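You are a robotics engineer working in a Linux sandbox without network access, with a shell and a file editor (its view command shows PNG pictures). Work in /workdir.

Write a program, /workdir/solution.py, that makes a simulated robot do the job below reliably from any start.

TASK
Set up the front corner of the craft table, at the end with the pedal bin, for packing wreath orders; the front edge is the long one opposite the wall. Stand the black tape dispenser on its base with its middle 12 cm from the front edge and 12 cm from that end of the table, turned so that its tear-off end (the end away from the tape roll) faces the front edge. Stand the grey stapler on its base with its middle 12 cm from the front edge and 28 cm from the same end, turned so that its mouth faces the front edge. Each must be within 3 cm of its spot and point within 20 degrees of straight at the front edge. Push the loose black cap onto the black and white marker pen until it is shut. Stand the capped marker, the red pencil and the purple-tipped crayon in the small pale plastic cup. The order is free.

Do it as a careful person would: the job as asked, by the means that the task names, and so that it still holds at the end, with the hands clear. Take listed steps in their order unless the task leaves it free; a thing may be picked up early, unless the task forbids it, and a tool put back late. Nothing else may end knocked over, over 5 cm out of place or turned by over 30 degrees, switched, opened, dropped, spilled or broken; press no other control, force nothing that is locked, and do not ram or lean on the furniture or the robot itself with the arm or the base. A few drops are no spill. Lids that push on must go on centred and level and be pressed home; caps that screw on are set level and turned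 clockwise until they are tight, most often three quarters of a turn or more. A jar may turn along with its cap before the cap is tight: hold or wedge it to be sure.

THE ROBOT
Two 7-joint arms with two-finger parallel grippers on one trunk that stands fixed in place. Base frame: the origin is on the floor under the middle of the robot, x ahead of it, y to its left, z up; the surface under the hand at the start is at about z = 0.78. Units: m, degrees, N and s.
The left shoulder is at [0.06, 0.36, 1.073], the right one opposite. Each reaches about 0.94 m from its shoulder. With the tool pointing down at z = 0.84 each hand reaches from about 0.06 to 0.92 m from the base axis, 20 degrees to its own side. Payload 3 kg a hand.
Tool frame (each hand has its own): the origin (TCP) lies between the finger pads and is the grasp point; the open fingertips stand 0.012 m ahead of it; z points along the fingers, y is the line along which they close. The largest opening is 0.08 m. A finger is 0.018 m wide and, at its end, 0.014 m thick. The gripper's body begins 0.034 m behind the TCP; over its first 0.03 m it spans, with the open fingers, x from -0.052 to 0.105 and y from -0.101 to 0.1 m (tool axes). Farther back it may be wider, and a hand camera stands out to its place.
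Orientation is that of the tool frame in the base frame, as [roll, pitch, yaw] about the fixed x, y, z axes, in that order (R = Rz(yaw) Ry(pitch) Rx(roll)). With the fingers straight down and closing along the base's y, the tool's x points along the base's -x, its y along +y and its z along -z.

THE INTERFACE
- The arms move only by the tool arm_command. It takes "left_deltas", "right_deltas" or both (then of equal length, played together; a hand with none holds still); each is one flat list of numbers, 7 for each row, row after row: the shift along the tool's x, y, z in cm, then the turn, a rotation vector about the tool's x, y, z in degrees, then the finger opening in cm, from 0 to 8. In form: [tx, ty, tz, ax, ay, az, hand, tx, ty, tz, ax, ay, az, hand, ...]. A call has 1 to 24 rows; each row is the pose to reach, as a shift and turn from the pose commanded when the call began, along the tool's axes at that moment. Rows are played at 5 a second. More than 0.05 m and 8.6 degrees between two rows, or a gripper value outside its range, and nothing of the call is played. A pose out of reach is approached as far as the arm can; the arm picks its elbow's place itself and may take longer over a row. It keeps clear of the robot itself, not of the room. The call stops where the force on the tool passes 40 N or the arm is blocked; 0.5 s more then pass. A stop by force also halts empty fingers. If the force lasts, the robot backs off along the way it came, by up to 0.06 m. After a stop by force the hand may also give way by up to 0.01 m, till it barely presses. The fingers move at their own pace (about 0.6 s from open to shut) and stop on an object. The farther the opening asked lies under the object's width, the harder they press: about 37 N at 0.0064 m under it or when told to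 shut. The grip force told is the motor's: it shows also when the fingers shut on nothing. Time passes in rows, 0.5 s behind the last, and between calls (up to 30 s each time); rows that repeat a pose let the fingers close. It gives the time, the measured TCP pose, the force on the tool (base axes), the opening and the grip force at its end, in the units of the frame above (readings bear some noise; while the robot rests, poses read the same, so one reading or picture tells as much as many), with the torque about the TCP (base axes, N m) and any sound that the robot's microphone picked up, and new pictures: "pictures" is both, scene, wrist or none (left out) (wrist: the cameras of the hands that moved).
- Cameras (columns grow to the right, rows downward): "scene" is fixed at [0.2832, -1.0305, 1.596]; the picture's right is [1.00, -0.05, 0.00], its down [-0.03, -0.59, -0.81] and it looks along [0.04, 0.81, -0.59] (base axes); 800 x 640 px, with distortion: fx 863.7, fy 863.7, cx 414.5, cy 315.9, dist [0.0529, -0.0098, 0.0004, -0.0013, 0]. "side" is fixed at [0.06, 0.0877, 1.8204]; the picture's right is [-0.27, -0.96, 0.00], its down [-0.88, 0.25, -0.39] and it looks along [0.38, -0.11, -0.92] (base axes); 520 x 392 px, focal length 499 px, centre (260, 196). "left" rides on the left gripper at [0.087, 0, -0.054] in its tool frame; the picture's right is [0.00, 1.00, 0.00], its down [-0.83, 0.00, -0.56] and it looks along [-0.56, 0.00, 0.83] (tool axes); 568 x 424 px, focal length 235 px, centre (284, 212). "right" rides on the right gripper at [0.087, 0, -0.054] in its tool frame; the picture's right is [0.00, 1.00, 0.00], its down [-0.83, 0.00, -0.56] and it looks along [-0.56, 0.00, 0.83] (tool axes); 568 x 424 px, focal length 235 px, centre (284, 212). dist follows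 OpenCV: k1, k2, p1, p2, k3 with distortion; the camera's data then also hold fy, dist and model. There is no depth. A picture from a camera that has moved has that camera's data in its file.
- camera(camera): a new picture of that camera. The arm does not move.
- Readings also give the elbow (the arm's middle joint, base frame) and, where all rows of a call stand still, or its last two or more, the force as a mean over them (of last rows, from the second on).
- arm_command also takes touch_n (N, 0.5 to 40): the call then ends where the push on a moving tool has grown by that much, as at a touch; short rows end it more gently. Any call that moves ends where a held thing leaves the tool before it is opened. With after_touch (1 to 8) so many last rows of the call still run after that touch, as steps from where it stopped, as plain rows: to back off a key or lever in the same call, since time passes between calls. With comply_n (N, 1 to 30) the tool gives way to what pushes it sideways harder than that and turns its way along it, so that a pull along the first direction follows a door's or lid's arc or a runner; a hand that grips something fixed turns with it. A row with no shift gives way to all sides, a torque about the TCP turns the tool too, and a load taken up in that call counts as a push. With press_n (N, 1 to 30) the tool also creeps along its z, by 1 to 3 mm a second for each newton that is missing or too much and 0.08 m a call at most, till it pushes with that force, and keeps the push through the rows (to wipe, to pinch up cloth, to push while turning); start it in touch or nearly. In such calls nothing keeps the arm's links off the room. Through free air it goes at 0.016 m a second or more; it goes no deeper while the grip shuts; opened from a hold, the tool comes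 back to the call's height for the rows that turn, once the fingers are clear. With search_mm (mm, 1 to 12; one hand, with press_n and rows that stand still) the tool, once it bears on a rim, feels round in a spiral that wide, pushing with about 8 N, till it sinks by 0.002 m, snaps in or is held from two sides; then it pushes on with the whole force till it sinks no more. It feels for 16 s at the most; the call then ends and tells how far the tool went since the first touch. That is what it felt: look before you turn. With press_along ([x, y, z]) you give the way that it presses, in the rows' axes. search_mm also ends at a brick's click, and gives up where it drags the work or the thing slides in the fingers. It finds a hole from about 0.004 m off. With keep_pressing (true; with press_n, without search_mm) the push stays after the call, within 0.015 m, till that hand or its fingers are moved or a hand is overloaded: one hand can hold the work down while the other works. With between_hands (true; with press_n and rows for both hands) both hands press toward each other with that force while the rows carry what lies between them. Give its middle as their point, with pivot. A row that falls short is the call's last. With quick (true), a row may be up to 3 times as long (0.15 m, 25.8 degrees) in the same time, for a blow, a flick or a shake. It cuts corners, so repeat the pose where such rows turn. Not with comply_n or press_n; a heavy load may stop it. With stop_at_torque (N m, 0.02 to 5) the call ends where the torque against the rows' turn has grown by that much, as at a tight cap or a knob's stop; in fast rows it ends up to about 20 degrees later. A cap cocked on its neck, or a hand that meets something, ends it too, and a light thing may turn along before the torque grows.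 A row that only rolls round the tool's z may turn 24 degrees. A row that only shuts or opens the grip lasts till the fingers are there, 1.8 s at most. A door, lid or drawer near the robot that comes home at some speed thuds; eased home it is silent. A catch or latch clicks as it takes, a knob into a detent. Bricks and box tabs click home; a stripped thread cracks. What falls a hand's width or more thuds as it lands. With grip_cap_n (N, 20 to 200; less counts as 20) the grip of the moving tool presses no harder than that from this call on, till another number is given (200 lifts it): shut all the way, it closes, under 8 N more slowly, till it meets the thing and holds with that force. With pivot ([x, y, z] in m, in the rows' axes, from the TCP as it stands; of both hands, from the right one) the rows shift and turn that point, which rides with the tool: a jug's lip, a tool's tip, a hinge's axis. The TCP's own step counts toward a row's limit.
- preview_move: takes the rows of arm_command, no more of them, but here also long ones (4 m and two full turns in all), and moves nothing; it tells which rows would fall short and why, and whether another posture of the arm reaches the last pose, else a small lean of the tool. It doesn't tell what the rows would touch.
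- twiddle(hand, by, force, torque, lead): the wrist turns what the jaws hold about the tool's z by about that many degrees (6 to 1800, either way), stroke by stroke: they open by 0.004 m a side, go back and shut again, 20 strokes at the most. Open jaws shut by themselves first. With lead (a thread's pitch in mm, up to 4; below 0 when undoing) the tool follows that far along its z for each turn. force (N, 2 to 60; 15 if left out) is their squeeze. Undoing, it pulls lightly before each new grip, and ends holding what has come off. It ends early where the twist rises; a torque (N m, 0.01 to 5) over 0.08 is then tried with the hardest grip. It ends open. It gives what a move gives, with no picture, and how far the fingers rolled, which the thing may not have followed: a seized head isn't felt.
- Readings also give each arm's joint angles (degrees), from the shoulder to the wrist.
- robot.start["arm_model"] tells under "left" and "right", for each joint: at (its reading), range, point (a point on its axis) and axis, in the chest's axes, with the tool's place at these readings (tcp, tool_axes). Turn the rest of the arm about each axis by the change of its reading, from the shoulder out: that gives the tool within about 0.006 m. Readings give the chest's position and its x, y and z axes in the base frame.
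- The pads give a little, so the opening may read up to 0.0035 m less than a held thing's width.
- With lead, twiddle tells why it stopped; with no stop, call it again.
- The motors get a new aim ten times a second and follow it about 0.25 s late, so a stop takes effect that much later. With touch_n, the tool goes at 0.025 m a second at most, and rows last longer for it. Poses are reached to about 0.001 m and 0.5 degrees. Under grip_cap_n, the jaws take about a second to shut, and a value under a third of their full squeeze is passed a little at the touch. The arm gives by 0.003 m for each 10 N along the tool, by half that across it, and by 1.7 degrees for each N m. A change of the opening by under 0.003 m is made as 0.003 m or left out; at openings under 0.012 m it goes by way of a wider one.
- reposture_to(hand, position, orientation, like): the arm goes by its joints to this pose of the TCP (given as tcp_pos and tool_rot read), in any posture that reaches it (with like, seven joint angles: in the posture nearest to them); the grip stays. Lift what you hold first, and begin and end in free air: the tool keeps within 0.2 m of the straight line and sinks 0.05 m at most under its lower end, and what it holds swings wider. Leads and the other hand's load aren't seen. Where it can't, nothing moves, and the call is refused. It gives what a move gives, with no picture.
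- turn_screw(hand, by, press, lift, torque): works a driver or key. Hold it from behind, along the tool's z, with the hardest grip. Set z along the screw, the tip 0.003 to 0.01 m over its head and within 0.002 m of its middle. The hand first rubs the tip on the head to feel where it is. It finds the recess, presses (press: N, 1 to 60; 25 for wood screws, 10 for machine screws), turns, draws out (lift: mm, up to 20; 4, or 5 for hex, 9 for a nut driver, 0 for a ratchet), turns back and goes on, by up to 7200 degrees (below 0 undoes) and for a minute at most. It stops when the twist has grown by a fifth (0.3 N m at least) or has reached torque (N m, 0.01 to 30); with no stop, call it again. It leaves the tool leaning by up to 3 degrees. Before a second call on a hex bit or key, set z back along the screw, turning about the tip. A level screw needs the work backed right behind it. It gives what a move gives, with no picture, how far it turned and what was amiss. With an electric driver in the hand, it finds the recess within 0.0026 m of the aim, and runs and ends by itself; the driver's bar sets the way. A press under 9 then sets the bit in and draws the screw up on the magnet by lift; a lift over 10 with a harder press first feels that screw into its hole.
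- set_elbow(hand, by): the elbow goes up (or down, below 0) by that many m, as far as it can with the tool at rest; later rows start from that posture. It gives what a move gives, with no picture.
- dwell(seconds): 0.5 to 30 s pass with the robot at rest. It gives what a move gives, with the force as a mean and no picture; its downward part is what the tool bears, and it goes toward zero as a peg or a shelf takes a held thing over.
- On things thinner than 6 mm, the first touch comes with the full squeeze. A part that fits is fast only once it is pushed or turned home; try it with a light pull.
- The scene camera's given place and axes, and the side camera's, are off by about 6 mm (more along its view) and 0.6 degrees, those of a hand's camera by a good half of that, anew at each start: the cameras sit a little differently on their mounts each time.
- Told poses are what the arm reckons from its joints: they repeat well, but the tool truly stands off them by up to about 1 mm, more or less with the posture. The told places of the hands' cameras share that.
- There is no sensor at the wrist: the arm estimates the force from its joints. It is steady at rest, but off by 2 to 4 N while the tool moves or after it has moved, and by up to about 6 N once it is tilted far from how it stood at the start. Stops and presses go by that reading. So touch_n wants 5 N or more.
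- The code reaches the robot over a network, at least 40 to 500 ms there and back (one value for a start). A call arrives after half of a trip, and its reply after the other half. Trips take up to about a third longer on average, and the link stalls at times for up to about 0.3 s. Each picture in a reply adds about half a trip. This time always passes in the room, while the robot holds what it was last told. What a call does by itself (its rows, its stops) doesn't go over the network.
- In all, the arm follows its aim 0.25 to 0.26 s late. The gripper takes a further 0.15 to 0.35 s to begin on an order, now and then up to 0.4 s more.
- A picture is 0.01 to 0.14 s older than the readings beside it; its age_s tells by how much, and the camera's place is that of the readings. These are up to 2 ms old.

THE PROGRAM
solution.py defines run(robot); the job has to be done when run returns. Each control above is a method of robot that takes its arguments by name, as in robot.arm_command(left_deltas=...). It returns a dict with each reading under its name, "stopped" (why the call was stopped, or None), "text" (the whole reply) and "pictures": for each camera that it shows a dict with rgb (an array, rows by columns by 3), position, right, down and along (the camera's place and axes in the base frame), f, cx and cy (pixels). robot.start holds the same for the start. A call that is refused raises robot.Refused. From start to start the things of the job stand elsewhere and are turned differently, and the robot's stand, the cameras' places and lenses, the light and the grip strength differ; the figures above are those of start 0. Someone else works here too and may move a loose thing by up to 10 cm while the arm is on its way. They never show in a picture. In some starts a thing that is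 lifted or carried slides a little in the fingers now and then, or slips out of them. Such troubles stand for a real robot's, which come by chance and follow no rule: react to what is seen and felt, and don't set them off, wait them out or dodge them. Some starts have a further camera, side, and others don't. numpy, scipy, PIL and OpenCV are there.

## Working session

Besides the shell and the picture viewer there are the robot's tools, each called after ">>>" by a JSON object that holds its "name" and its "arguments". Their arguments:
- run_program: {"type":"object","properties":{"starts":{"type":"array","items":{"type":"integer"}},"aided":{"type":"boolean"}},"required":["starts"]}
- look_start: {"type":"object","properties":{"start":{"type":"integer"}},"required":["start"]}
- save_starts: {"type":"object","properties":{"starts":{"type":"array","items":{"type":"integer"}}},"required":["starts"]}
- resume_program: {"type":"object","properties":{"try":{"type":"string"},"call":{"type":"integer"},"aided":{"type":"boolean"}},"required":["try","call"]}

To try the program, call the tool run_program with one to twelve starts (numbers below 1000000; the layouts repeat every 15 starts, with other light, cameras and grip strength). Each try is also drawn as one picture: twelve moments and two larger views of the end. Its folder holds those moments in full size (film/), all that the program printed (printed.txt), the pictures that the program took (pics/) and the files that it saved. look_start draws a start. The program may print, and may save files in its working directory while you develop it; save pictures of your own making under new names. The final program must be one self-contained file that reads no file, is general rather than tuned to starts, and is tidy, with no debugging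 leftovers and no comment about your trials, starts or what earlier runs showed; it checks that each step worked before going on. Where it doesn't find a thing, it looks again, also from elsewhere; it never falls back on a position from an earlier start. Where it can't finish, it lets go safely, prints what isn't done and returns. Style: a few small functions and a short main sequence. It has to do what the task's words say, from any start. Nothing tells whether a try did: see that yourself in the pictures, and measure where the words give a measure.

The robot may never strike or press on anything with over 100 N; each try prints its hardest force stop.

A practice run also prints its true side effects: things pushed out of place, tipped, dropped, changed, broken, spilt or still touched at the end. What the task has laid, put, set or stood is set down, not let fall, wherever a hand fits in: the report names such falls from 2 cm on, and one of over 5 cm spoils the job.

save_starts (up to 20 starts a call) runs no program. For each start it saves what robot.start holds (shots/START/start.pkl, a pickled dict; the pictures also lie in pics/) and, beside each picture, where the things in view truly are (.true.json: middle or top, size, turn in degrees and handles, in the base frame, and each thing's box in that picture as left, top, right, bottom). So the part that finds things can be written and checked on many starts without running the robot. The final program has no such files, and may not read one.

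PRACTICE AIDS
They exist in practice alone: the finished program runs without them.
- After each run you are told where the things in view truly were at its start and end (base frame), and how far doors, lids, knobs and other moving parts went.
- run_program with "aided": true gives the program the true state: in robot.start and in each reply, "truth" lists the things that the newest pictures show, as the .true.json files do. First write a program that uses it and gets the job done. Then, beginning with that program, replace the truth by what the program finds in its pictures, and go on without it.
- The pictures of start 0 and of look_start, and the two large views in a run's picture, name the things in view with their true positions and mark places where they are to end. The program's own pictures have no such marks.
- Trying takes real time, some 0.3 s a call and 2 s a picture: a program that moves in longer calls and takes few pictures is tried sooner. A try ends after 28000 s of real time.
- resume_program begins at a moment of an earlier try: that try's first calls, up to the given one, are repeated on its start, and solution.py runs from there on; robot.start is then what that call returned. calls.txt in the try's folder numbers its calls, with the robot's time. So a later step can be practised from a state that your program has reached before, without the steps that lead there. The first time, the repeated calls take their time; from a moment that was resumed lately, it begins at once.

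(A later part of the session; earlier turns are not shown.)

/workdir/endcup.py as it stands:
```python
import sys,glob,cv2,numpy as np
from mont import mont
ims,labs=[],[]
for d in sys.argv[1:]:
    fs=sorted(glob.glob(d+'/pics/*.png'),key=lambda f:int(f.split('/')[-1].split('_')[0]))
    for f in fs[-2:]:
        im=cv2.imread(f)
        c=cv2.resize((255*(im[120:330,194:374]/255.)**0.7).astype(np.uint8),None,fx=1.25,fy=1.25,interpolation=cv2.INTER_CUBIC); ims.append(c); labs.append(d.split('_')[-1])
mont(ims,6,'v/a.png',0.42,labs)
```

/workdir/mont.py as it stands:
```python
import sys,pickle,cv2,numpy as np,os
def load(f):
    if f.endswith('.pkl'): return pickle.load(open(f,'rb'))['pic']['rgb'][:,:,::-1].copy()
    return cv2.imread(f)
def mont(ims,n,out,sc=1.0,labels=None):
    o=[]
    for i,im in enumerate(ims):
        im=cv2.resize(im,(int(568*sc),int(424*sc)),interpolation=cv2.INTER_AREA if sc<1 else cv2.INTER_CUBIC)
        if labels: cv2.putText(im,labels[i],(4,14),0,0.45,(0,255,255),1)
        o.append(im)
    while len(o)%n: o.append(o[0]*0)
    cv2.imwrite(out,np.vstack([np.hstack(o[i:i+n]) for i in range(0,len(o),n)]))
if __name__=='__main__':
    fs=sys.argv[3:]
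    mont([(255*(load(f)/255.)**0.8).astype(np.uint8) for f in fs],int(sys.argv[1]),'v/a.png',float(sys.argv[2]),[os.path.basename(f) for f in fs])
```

>>> {"name": "run_program", "arguments": {"starts": [148,149,150,151,152,153,154,155,156,157,158,162]}}

```text
start 148: the program ran to its end; ended at 458 s after 232 calls; force stops 0; side effects: none; picture: runs/052_start148/film.png
truly, at the start (base frame, m): marker pen middle [0.541, 0.04, 0.789], turned 0.0 degrees; glue stick cup middle [0.598, 0.121, 0.81], turned -67.0 degrees; pencil middle [0.352, 0.206, 0.784], turned -106.0 degrees; crayon middle [0.547, 0.307, 0.784], turned 13.0 degrees; tape dispenser middle [0.48, 0.15, 0.816], turned -120.0 degrees; craft table right corner top [0.43, -0.06, 0.78], turned -90.0 degrees; stapler middle [0.562, 0.5, 0.796], turned -90.0 degrees; bead jar lid middle [0.815, -0.105, 0.859], turned -90.0 degrees; marker pen cap middle [0.54, -0.16, 0.802], turned -90.0 degrees; sponge middle [0.73, -0.19, 0.796]; stapler arm middle [0.562, 0.498, 0.821], turned to -0.0 degrees (shut 0.0, open 9.0); small bowl middle [0.71, -0.03, 0.801], turned -90.0 degrees; bead jar middle [0.815, -0.105, 0.821], turned -90.0 degrees; brush water jar middle [0.87, -0.21, 0.822], turned -90.0 degrees; paint dish middle [0.885, -0.01, 0.793], turned -90.0 degrees
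truly, at the end (base frame, m): marker pen middle [0.602, 0.099, 0.841], turned -160.0 degrees; glue stick cup middle [0.594, 0.112, 0.81], turned -55.0 degrees; pencil middle [0.581, 0.117, 0.87], turned 95.0 degrees; crayon middle [0.585, 0.098, 0.826], turned 121.0 degrees; tape dispenser middle [0.421, -0.159, 0.816], turned 0.0 degrees; craft table right corner top [0.43, -0.06, 0.78], turned -90.0 degrees; stapler middle [0.422, 0.003, 0.796], turned 0.0 degrees
truly, parts that move: stapler arm turns from 0 (shut) to 9 (open) degrees: -0 at the start, -0 to 0.9 on the way, -0 at the end
Done: the capped marker is in its place.
Done: the dispenser is in its place.
Done: the stapler is in its place.
Done: the crayon is in its place.
Done: the pencil is in its place.

start 149: the program ran to its end; ended at 543 s after 251 calls; force stops 0; side effects: none; picture: runs/052_start149/film.png
truly, at the start (base frame, m): marker pen middle [0.491, 0.04, 0.789], turned 0.0 degrees; glue stick cup middle [0.565, 0.098, 0.81], turned 170.0 degrees; pencil middle [0.263, 0.138, 0.784], turned -94.0 degrees; crayon middle [0.362, 0.53, 0.784], turned 136.0 degrees; tape dispenser middle [0.451, 0.221, 0.816], turned -120.0 degrees; craft table right corner top [0.38, -0.06, 0.78], turned -90.0 degrees; stapler middle [0.266, 0.341, 0.796], turned -90.0 degrees; marker pen cap middle [0.49, -0.16, 0.802], turned -90.0 degrees; bead jar lid middle [0.765, -0.105, 0.859], turned -90.0 degrees; small bowl middle [0.66, -0.03, 0.801], turned -90.0 degrees; sponge middle [0.68, -0.19, 0.796]; stapler arm middle [0.266, 0.34, 0.821], turned to -0.0 degrees (shut 0.0, open 9.0); bead jar middle [0.765, -0.105, 0.821], turned -90.0 degrees; brush water jar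 middle [0.82, -0.21, 0.822], turned -90.0 degrees
truly, at the end (base frame, m): marker pen middle [0.569, 0.081, 0.841], turned -162.0 degrees; glue stick cup middle [0.566, 0.095, 0.81], turned 170.0 degrees; pencil middle [0.566, 0.089, 0.868], turned -27.0 degrees; crayon middle [0.581, 0.096, 0.83], turned 0.0 degrees; tape dispenser middle [0.372, -0.161, 0.816], turned 1.0 degrees; craft table right corner top [0.38, -0.06, 0.78], turned -90.0 degrees; stapler middle [0.373, -0.002, 0.796], turned 0.0 degrees
truly, parts that move: stapler arm turns from 0 (shut) to 9 (open) degrees: -0 at the start, -0 to 0.2 on the way, -0 at the end
Done: the capped marker is in its place.
Done: the dispenser is in its place.
Done: the stapler is in its place.
Done: the crayon is in its place.
Done: the pencil is in its place.

start 150: the program ran to its end; ended at 1165 s after 514 calls; force stops 1, the hardest at 40 N; side effects: none; picture: runs/052_start150/film.png
truly, at the start (base frame, m): marker pen middle [0.491, -0.06, 0.789], turned 0.0 degrees; glue stick cup middle [0.578, 0.0, 0.81], turned 92.0 degrees; pencil middle [0.3, 0.03, 0.784], turned -90.0 degrees; crayon middle [0.438, 0.185, 0.784], turned -142.0 degrees; tape dispenser middle [0.43, 0.05, 0.816], turned -120.0 degrees; craft table right corner top [0.38, -0.16, 0.78], turned -90.0 degrees; stapler middle [0.342, 0.365, 0.796], turned -90.0 degrees; marker pen cap middle [0.49, -0.26, 0.802], turned -90.0 degrees; sponge middle [0.68, -0.29, 0.796]; small bowl middle [0.66, -0.13, 0.801], turned -90.0 degrees; stapler arm middle [0.342, 0.364, 0.821], turned to -0.0 degrees (shut 0.0, open 9.0); bead jar lid middle [0.765, -0.205, 0.859], turned -90.0 degrees; bead jar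 middle [0.765, -0.205, 0.821], turned -90.0 degrees; brush water jar middle [0.82, -0.31, 0.822], turned -90.0 degrees
truly, at the end (base frame, m): marker pen middle [0.593, -0.005, 0.841], turned -24.0 degrees; glue stick cup middle [0.58, 0.001, 0.81], turned 92.0 degrees; pencil middle [0.58, 0.02, 0.87], turned 179.0 degrees; crayon middle [0.588, 0.009, 0.823], turned 169.0 degrees; tape dispenser middle [0.37, -0.261, 0.816], turned 0.0 degrees; craft table right corner top [0.38, -0.16, 0.78], turned -90.0 degrees; stapler middle [0.368, -0.101, 0.796], turned 0.0 degrees
truly, parts that move: stapler arm turns from 0 (shut) to 9 (open) degrees: -0 at the start, -0 to 0.1 on the way, -0 at the end
Setback: the cap slipped out of the fingers
Setback: the cap slipped out of the fingers
Setback: the fingers missed the cap
Done: the capped marker is in its place.
Done: the dispenser is in its place.
Done: the stapler is in its place.
Done: the crayon is in its place.
Done: the pencil is in its place.

start 151: the program ran to its end; ended at 514 s after 239 calls; force stops 0; side effects: none; picture: runs/052_start151/film.png
truly, at the start (base frame, m): marker pen middle [0.491, 0.04, 0.789], turned 0.0 degrees; glue stick cup middle [0.638, 0.129, 0.81], turned 17.0 degrees; pencil middle [0.27, 0.147, 0.784], turned -77.0 degrees; crayon middle [0.493, 0.408, 0.784], turned 68.0 degrees; tape dispenser middle [0.43, 0.15, 0.816], turned -120.0 degrees; craft table right corner top [0.38, -0.06, 0.78], turned -90.0 degrees; stapler middle [0.369, 0.475, 0.796], turned -90.0 degrees; stapler arm middle [0.369, 0.474, 0.821], turned to -0.0 degrees (shut 0.0, open 9.0); bead jar lid middle [0.765, -0.105, 0.859], turned -90.0 degrees; small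 bowl middle [0.66, -0.03, 0.801], turned -90.0 degrees; marker pen cap middle [0.49, -0.16, 0.802], turned -90.0 degrees; bead jar middle [0.765, -0.105, 0.821], turned -90.0 degrees; sponge middle [0.68, -0.19, 0.796]; brush water jar middle [0.82, -0.21, 0.822], turned -90.0 degrees; paint dish middle [0.835, -0.01, 0.793], turned -90.0 degrees; welcome sign middle [0.763, 0.622, 0.801], turned -84.0 degrees
truly, at the end (base frame, m): marker pen middle [0.641, 0.115, 0.84], turned -174.0 degrees; glue stick cup middle [0.639, 0.129, 0.81], turned 15.0 degrees; pencil middle [0.626, 0.102, 0.864], turned 83.0 degrees; crayon middle [0.637, 0.145, 0.825], turned -145.0 degrees; tape dispenser middle [0.368, -0.162, 0.816], turned 0.0 degrees; craft table right corner top [0.38, -0.06, 0.78], turned -90.0 degrees; stapler middle [0.373, -0.001, 0.796], turned 0.0 degrees
truly, parts that move: stapler arm turns from 0 (shut) to 9 (open) degrees: -0 at the start, -0 to 0.6 on the way, -0 at the end
Done: the capped marker is in its place.
Done: the dispenser is in its place.
Done: the stapler is in its place.
Done: the crayon is in its place.
Done: the pencil is in its place.

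start 152: the program ran to its end; ended at 588 s after 232 calls; force stops 1, the hardest at 40 N; side effects: none; picture: runs/052_start152/film.png
truly, at the start (base frame, m): marker pen middle [0.541, -0.06, 0.789], turned 0.0 degrees; glue stick cup middle [0.635, 0.009, 0.81], turned -163.0 degrees; pencil middle [0.35, 0.03, 0.784], turned -90.0 degrees; crayon middle [0.386, 0.391, 0.784], turned -78.0 degrees; tape dispenser middle [0.499, 0.117, 0.816], turned -120.0 degrees; craft table right corner top [0.43, -0.16, 0.78], turned -90.0 degrees; stapler middle [0.347, 0.24, 0.796], turned -90.0 degrees; marker pen cap middle [0.54, -0.26, 0.802], turned -90.0 degrees; sponge middle [0.73, -0.29, 0.796]; bead jar lid middle [0.815, -0.205, 0.859], turned -90.0 degrees; small bowl middle [0.71, -0.13, 0.801], turned -90.0 degrees; bead jar middle [0.815, -0.205, 0.821], turned -90.0 degrees; brush water jar middle [0.87, -0.31, 0.822], turned -90.0 degrees; stapler arm middle [0.347, 0.239, 0.821], turned to -0.0 degrees (shut 0.0, open 9.0); welcome sign middle [0.813, 0.522, 0.801], turned -84.0 degrees
truly, at the end (base frame, m): marker pen middle [0.637, -0.006, 0.84], turned -179.0 degrees; glue stick cup middle [0.636, 0.008, 0.81], turned -163.0 degrees; pencil middle [0.624, -0.02, 0.858], turned 89.0 degrees; crayon middle [0.651, 0.016, 0.83], turned -7.0 degrees; tape dispenser middle [0.421, -0.258, 0.816], turned 1.0 degrees; craft table right corner top [0.43, -0.16, 0.78], turned -90.0 degrees; stapler middle [0.419, -0.098, 0.796], turned 0.0 degrees
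truly, parts that move: stapler arm turns from 0 (shut) to 9 (open) degrees: -0 at the start, -0 to -0 on the way, -0 at the end
Done: the capped marker is in its place.
Done: the dispenser is in its place.
Done: the stapler is in its place.
Done: the crayon is in its place.
Done: the pencil is in its place.

start 153: the program ran to its end; ended at 565 s after 238 calls; force stops 0; side effects: none; picture: runs/052_start153/film.png
truly, at the start (base frame, m): marker pen middle [0.541, -0.01, 0.789], turned 0.0 degrees; glue stick cup middle [0.672, 0.069, 0.81], turned -140.0 degrees; pencil middle [0.349, 0.113, 0.784], turned -110.0 degrees; crayon middle [0.431, 0.39, 0.784], turned 10.0 degrees; tape dispenser middle [0.48, 0.1, 0.816], turned -120.0 degrees; craft table right corner top [0.43, -0.11, 0.78], turned -90.0 degrees; stapler middle [0.521, 0.448, 0.796], turned -90.0 degrees; bead jar lid middle [0.815, -0.155, 0.859], turned -90.0 degrees; marker pen cap middle [0.54, -0.21, 0.802], turned -90.0 degrees; small bowl middle [0.71, -0.08, 0.801], turned -90.0 degrees; sponge middle [0.73, -0.24, 0.796]; bead jar middle [0.815, -0.155, 0.821], turned -90.0 degrees; stapler arm middle [0.521, 0.446, 0.821], turned to -0.0 degrees (shut 0.0, open 9.0); brush water jar middle [0.87, -0.26, 0.822], turned -90.0 degrees; paint dish middle [0.885, -0.06, 0.793], turned -90.0 degrees; plywood plaque middle [0.85, 0.08, 0.783], turned -86.0 degrees
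truly, at the end (base frame, m): marker pen middle [0.672, 0.053, 0.84], turned -163.0 degrees; glue stick cup middle [0.672, 0.067, 0.81], turned -140.0 degrees; pencil middle [0.683, 0.039, 0.86], turned 87.0 degrees; crayon middle [0.665, 0.082, 0.828], turned 59.0 degrees; tape dispenser middle [0.42, -0.211, 0.816], turned 0.0 degrees; craft table right corner top [0.43, -0.11, 0.78], turned -90.0 degrees; stapler middle [0.421, -0.049, 0.796], turned 0.0 degrees
truly, parts that move: stapler arm turns from 0 (shut) to 9 (open) degrees: -0 at the start, -0 to 0.3 on the way, -0 at the end
Done: the capped marker is in its place.
Done: the dispenser is in its place.
Done: the stapler is in its place.
Done: the crayon is in its place.
Done: the pencil is in its place.

start 154: the program ran to its end; ended at 487 s after 243 calls; force stops 0; side effects: none; picture: runs/052_start154/film.png
truly, at the start (base frame, m): marker pen middle [0.441, 0.04, 0.789], turned 0.0 degrees; glue stick cup middle [0.55, 0.216, 0.81], turned -112.0 degrees; pencil middle [0.265, 0.185, 0.784], turned 85.0 degrees; crayon middle [0.404, 0.482, 0.784], turned -20.0 degrees; tape dispenser middle [0.38, 0.15, 0.816], turned -120.0 degrees; craft table right corner top [0.33, -0.06, 0.78], turned -90.0 degrees; stapler middle [0.395, 0.347, 0.796], turned -90.0 degrees; marker pen cap middle [0.44, -0.16, 0.802], turned -90.0 degrees; stapler arm middle [0.395, 0.346, 0.821], turned to -0.0 degrees (shut 0.0, open 9.0); small bowl middle [0.61, -0.03, 0.801], turned -90.0 degrees; bead jar lid middle [0.715, -0.105, 0.859], turned -90.0 degrees; sponge middle [0.63, -0.19, 0.796]; bead jar middle [0.715, -0.105, 0.821], turned -90.0 degrees
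truly, at the end (base frame, m): marker pen middle [0.554, 0.201, 0.841], turned -180.0 degrees; glue stick cup middle [0.55, 0.215, 0.81], turned -113.0 degrees; pencil middle [0.54, 0.186, 0.864], turned 85.0 degrees; crayon middle [0.544, 0.228, 0.825], turned -124.0 degrees; tape dispenser middle [0.319, -0.163, 0.816], turned 0.0 degrees; craft table right corner top [0.33, -0.06, 0.78], turned -90.0 degrees; stapler middle [0.316, -0.003, 0.796], turned 0.0 degrees
truly, parts that move: stapler arm turns from 0 (shut) to 9 (open) degrees: -0 at the start, -0 to -0 on the way, -0 at the end
Done: the capped marker is in its place.
Done: the dispenser is in its place.
Done: the stapler is in its place.
Done: the crayon is in its place.
Done: the pencil is in its place.

start 155: the program ran to its end; ended at 654 s after 280 calls; force stops 0; side effects: none; picture: runs/052_start155/film.png
truly, at the start (base frame, m): marker pen middle [0.441, 0.04, 0.789], turned 0.0 degrees; glue stick cup middle [0.453, -0.076, 0.81], turned 33.0 degrees; pencil middle [0.22, 0.184, 0.784], turned -75.0 degrees; crayon middle [0.433, 0.403, 0.784], turned 153.0 degrees; tape dispenser middle [0.38, 0.15, 0.816], turned -120.0 degrees; craft table right corner top [0.33, -0.06, 0.78], turned -90.0 degrees; stapler middle [0.357, 0.319, 0.796], turned -90.0 degrees; stapler arm middle [0.357, 0.318, 0.821], turned to -0.0 degrees (shut 0.0, open 9.0); marker pen cap middle [0.44, -0.16, 0.802], turned -90.0 degrees; bead jar lid middle [0.715, -0.105, 0.859], turned -90.0 degrees; small bowl middle [0.61, -0.03, 0.801], turned -90.0 degrees; sponge middle [0.63, -0.19, 0.796]; bead jar middle [0.715, -0.105, 0.821], turned -90.0 degrees
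truly, at the end (base frame, m): marker pen middle [0.452, -0.092, 0.84], turned -175.0 degrees; glue stick cup middle [0.452, -0.078, 0.81], turned 34.0 degrees; pencil middle [0.434, -0.053, 0.86], turned 104.0 degrees; crayon middle [0.468, -0.078, 0.83], turned -65.0 degrees; tape dispenser middle [0.317, -0.159, 0.816], turned 0.0 degrees; craft table right corner top [0.33, -0.06, 0.78], turned -90.0 degrees; stapler middle [0.317, 0.001, 0.796], turned 0.0 degrees
truly, parts that move: stapler arm turns from 0 (shut) to 9 (open) degrees: -0 at the start, -0 to 0.1 on the way, -0 at the end
Setback: the fingers missed the crayon
Done: the capped marker is in its place.
Done: the dispenser is in its place.
Done: the stapler is in its place.
Done: the crayon is in its place.
Done: the pencil is in its place.

start 156: the program ran to its end; ended at 486 s after 237 calls; force stops 0; side effects: none; picture: runs/052_start156/film.png
truly, at the start (base frame, m): marker pen middle [0.491, -0.11, 0.789], turned 0.0 degrees; glue stick cup middle [0.551, -0.204, 0.81], turned 113.0 degrees; pencil middle [0.304, 0.159, 0.784], turned -94.0 degrees; crayon middle [0.405, 0.322, 0.784], turned 92.0 degrees; tape dispenser middle [0.43, 0.0, 0.816], turned -120.0 degrees; craft table right corner top [0.38, -0.21, 0.78], turned -90.0 degrees; stapler middle [0.302, 0.341, 0.796], turned -90.0 degrees; marker pen cap middle [0.49, -0.31, 0.802], turned -90.0 degrees; stapler arm middle [0.302, 0.34, 0.821], turned to -0.0 degrees (shut 0.0, open 9.0); sponge middle [0.68, -0.34, 0.796]; bead jar lid middle [0.765, -0.255, 0.859], turned -90.0 degrees; small bowl middle [0.66, -0.18, 0.801], turned -90.0 degrees; welcome sign middle [0.763, 0.472,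 0.801], turned -84.0 degrees
truly, at the end (base frame, m): marker pen middle [0.55, -0.22, 0.84], turned -178.0 degrees; glue stick cup middle [0.551, -0.205, 0.81], turned 113.0 degrees; pencil middle [0.538, -0.177, 0.862], turned 90.0 degrees; crayon middle [0.558, -0.192, 0.825], turned -59.0 degrees; tape dispenser middle [0.369, -0.306, 0.816], turned 0.0 degrees; craft table right corner top [0.38, -0.21, 0.78], turned -90.0 degrees; stapler middle [0.367, -0.146, 0.796], turned 0.0 degrees; marker pen cap middle [0.55, -0.245, 0.887], turned -31.0 degrees
truly, parts that move: stapler arm turns from 0 (shut) to 9 (open) degrees: -0 at the start, -0 to 0.1 on the way, -0 at the end
Done: the capped marker is in its place.
Done: the dispenser is in its place.
Done: the stapler is in its place.
Done: the crayon is in its place.
Done: the pencil is in its place.

start 157: the program ran to its end; ended at 587 s after 249 calls; force stops 0; side effects: none; picture: runs/052_start157/film.png
truly, at the start (base frame, m): marker pen middle [0.541, -0.01, 0.789], turned 0.0 degrees; glue stick cup middle [0.714, 0.135, 0.81], turned -107.0 degrees; pencil middle [0.384, 0.138, 0.784], turned 97.0 degrees; crayon middle [0.402, 0.281, 0.784], turned -20.0 degrees; tape dispenser middle [0.519, 0.145, 0.816], turned -120.0 degrees; craft table right corner top [0.43, -0.11, 0.78], turned -90.0 degrees; stapler middle [0.371, 0.441, 0.796], turned -90.0 degrees; stapler arm middle [0.371, 0.44, 0.821], turned to -0.0 degrees (shut 0.0, open 9.0); marker pen cap middle [0.54, -0.21, 0.802], turned -90.0 degrees; bead jar lid middle [0.815, -0.155, 0.859], turned -90.0 degrees; small bowl middle [0.71, -0.08, 0.801], turned -90.0 degrees; sponge middle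 [0.73, -0.24, 0.796]; bead jar middle [0.815, -0.155, 0.821], turned -90.0 degrees; brush water jar middle [0.87, -0.26, 0.822], turned -90.0 degrees; welcome sign middle [0.813, 0.572, 0.801], turned -84.0 degrees; paint dish middle [0.885, -0.06, 0.793], turned -90.0 degrees
truly, at the end (base frame, m): marker pen middle [0.715, 0.121, 0.841], turned 148.0 degrees; glue stick cup middle [0.714, 0.135, 0.81], turned -107.0 degrees; pencil middle [0.694, 0.159, 0.859], turned 111.0 degrees; crayon middle [0.7, 0.122, 0.829], turned 108.0 degrees; tape dispenser middle [0.419, -0.207, 0.816], turned 0.0 degrees; craft table right corner top [0.43, -0.11, 0.78], turned -90.0 degrees; stapler middle [0.421, -0.047, 0.796], turned 1.0 degrees
truly, parts that move: stapler arm turns from 0 (shut) to 9 (open) degrees: -0 at the start, -0 to 0.1 on the way, -0 at the end
Done: the capped marker is in its place.
Done: the dispenser is in its place.
Done: the stapler is in its place.
Done: the crayon is in its place.
Done: the pencil is in its place.

start 158: the program ran to its end; ended at 550 s after 236 calls; force stops 0; side effects: none; picture: runs/052_start158/film.png
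truly, at the start (base frame, m): marker pen middle [0.491, 0.04, 0.789], turned 0.0 degrees; glue stick cup middle [0.555, 0.159, 0.81], turned -15.0 degrees; pencil middle [0.262, 0.139, 0.784], turned 88.0 degrees; crayon middle [0.408, 0.375, 0.784], turned 132.0 degrees; tape dispenser middle [0.43, 0.15, 0.816], turned -120.0 degrees; craft table right corner top [0.38, -0.06, 0.78], turned -90.0 degrees; stapler middle [0.5, 0.491, 0.796], turned -90.0 degrees; marker pen cap middle [0.49, -0.16, 0.802], turned -90.0 degrees; stapler arm middle [0.5, 0.49, 0.821], turned to -0.0 degrees (shut 0.0, open 9.0); small bowl middle [0.66, -0.03, 0.801], turned -90.0 degrees; sponge middle [0.68, -0.19, 0.796]; bead jar lid middle [0.765, -0.105, 0.859], turned -90.0 degrees; bead jar middle [0.765, -0.105, 0.821], turned -90.0 degrees; welcome sign middle [0.763, 0.622, 0.801], turned -84.0 degrees
truly, at the end (base frame, m): marker pen middle [0.56, 0.144, 0.84], turned -178.0 degrees; glue stick cup middle [0.557, 0.158, 0.81], turned -16.0 degrees; pencil middle [0.55, 0.129, 0.86], turned 103.0 degrees; crayon middle [0.565, 0.171, 0.827], turned 114.0 degrees; tape dispenser middle [0.367, -0.159, 0.816], turned 0.0 degrees; craft table right corner top [0.38, -0.06, 0.78], turned -90.0 degrees; stapler middle [0.371, 0.001, 0.796], turned 0.0 degrees
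truly, parts that move: stapler arm turns from 0 (shut) to 9 (open) degrees: -0 at the start, -0 to -0 on the way, -0 at the end
Done: the capped marker is in its place.
Done: the dispenser is in its place.
Done: the stapler is in its place.
Done: the crayon is in its place.
Done: the pencil is in its place.

start 162: the program ran to its end; ended at 568 s after 286 calls; force stops 0; side effects: none; picture: runs/052_start162/film.png
truly, at the start (base frame, m): marker pen middle [0.691, -0.11, 0.789], turned 0.0 degrees; glue stick cup middle [0.741, 0.017, 0.81], turned 101.0 degrees; pencil middle [0.468, 0.077, 0.784], turned 92.0 degrees; crayon middle [0.637, 0.186, 0.784], turned -40.0 degrees; tape dispenser middle [0.63, 0.0, 0.816], turned -120.0 degrees; craft table right corner top [0.58, -0.21, 0.78], turned -90.0 degrees; stapler middle [0.467, 0.327, 0.796], turned -90.0 degrees; stapler arm middle [0.467, 0.325, 0.821], turned to -0.0 degrees (shut 0.0, open 9.0); marker pen cap middle [0.69, -0.31, 0.802], turned -90.0 degrees
truly, at the end (base frame, m): marker pen middle [0.738, 0.002, 0.84], turned 180.0 degrees; glue stick cup middle [0.741, 0.016, 0.81], turned 101.0 degrees; pencil middle [0.758, 0.015, 0.87], turned 133.0 degrees; crayon middle [0.734, 0.032, 0.828], turned 56.0 degrees; tape dispenser middle [0.567, -0.309, 0.816], turned 0.0 degrees; craft table right corner top [0.58, -0.21, 0.78], turned -90.0 degrees; stapler middle [0.569, -0.149, 0.796], turned 0.0 degrees
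truly, parts that move: stapler arm turns from 0 (shut) to 9 (open) degrees: -0 at the start, -0 to 2.2 on the way, -0 at the end
Setback: the crayon slipped out of the fingers
Done: the capped marker is in its place.
Done: the dispenser is in its place.
Done: the stapler is in its place.
Done: the crayon is in its place.
Done: the pencil is in its place.
```

```bash
cd /workdir; cmp solution.py solution_v3.py && cmp solution.py runs/052_start162/solution.py && echo same; grep -nE "open\(|pickle|truth|import os" solution.py; python3 endcup.py runs/050_start1*; cp v/a.png v/b.png; python3 endcup.py runs/052_start1*
```

```text
same
```

View /workdir/v/a.png

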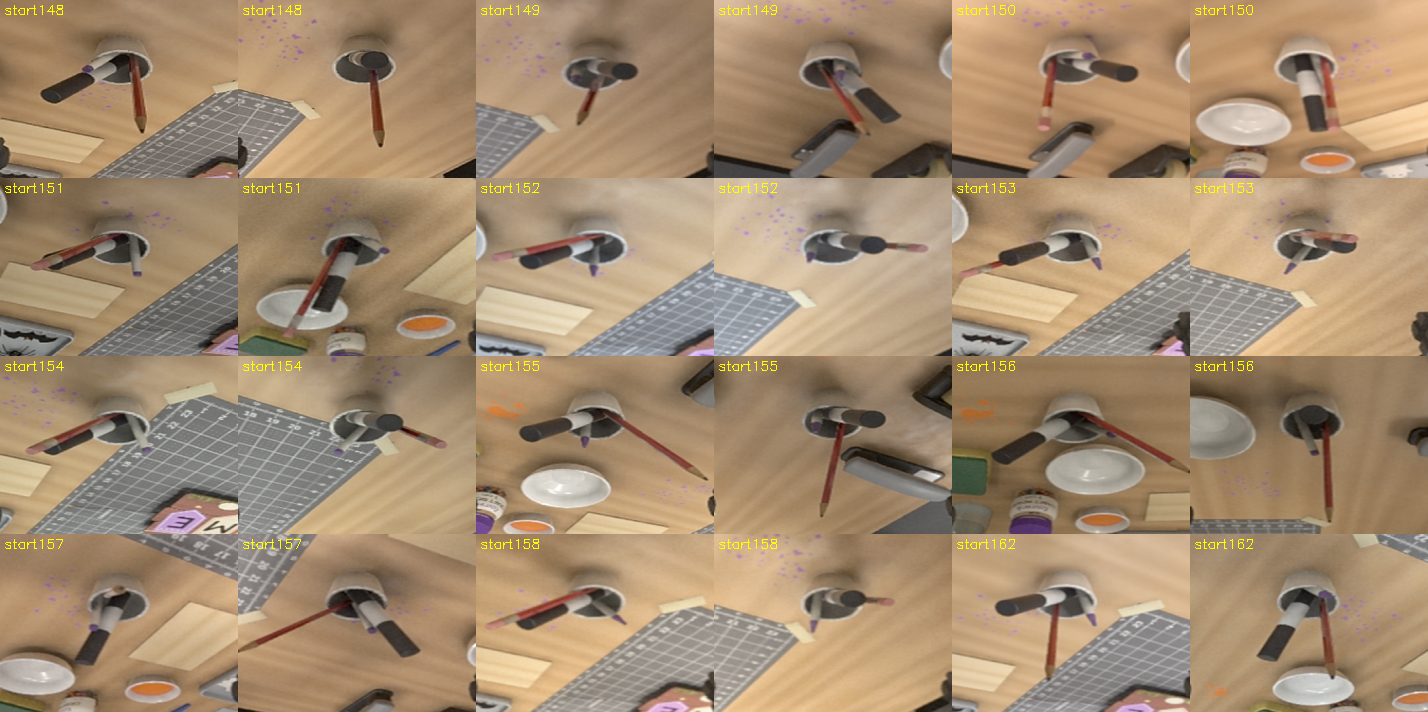

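View /workdir/runs/052_start150/film.png

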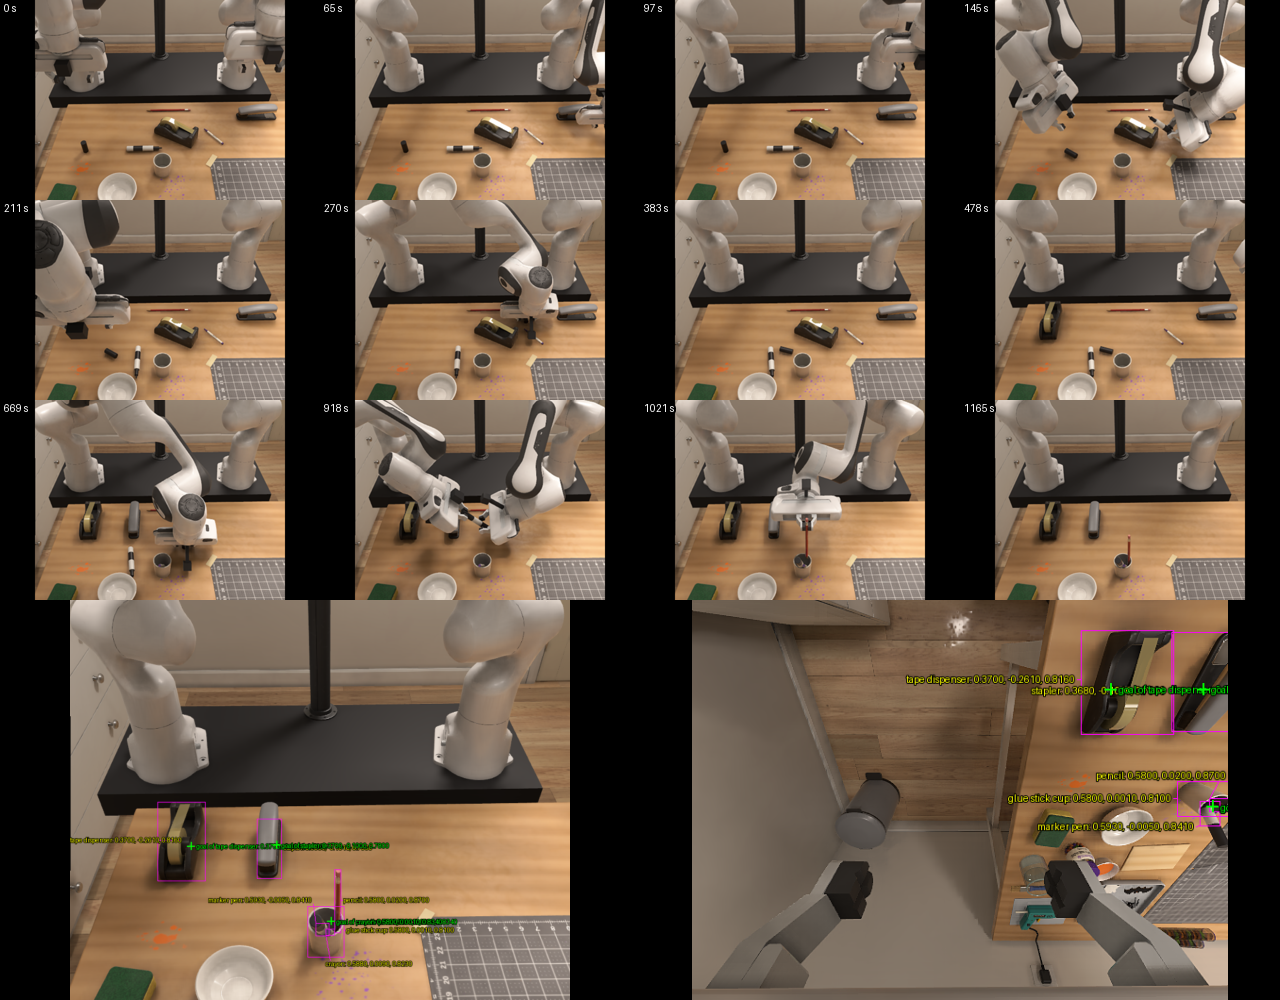

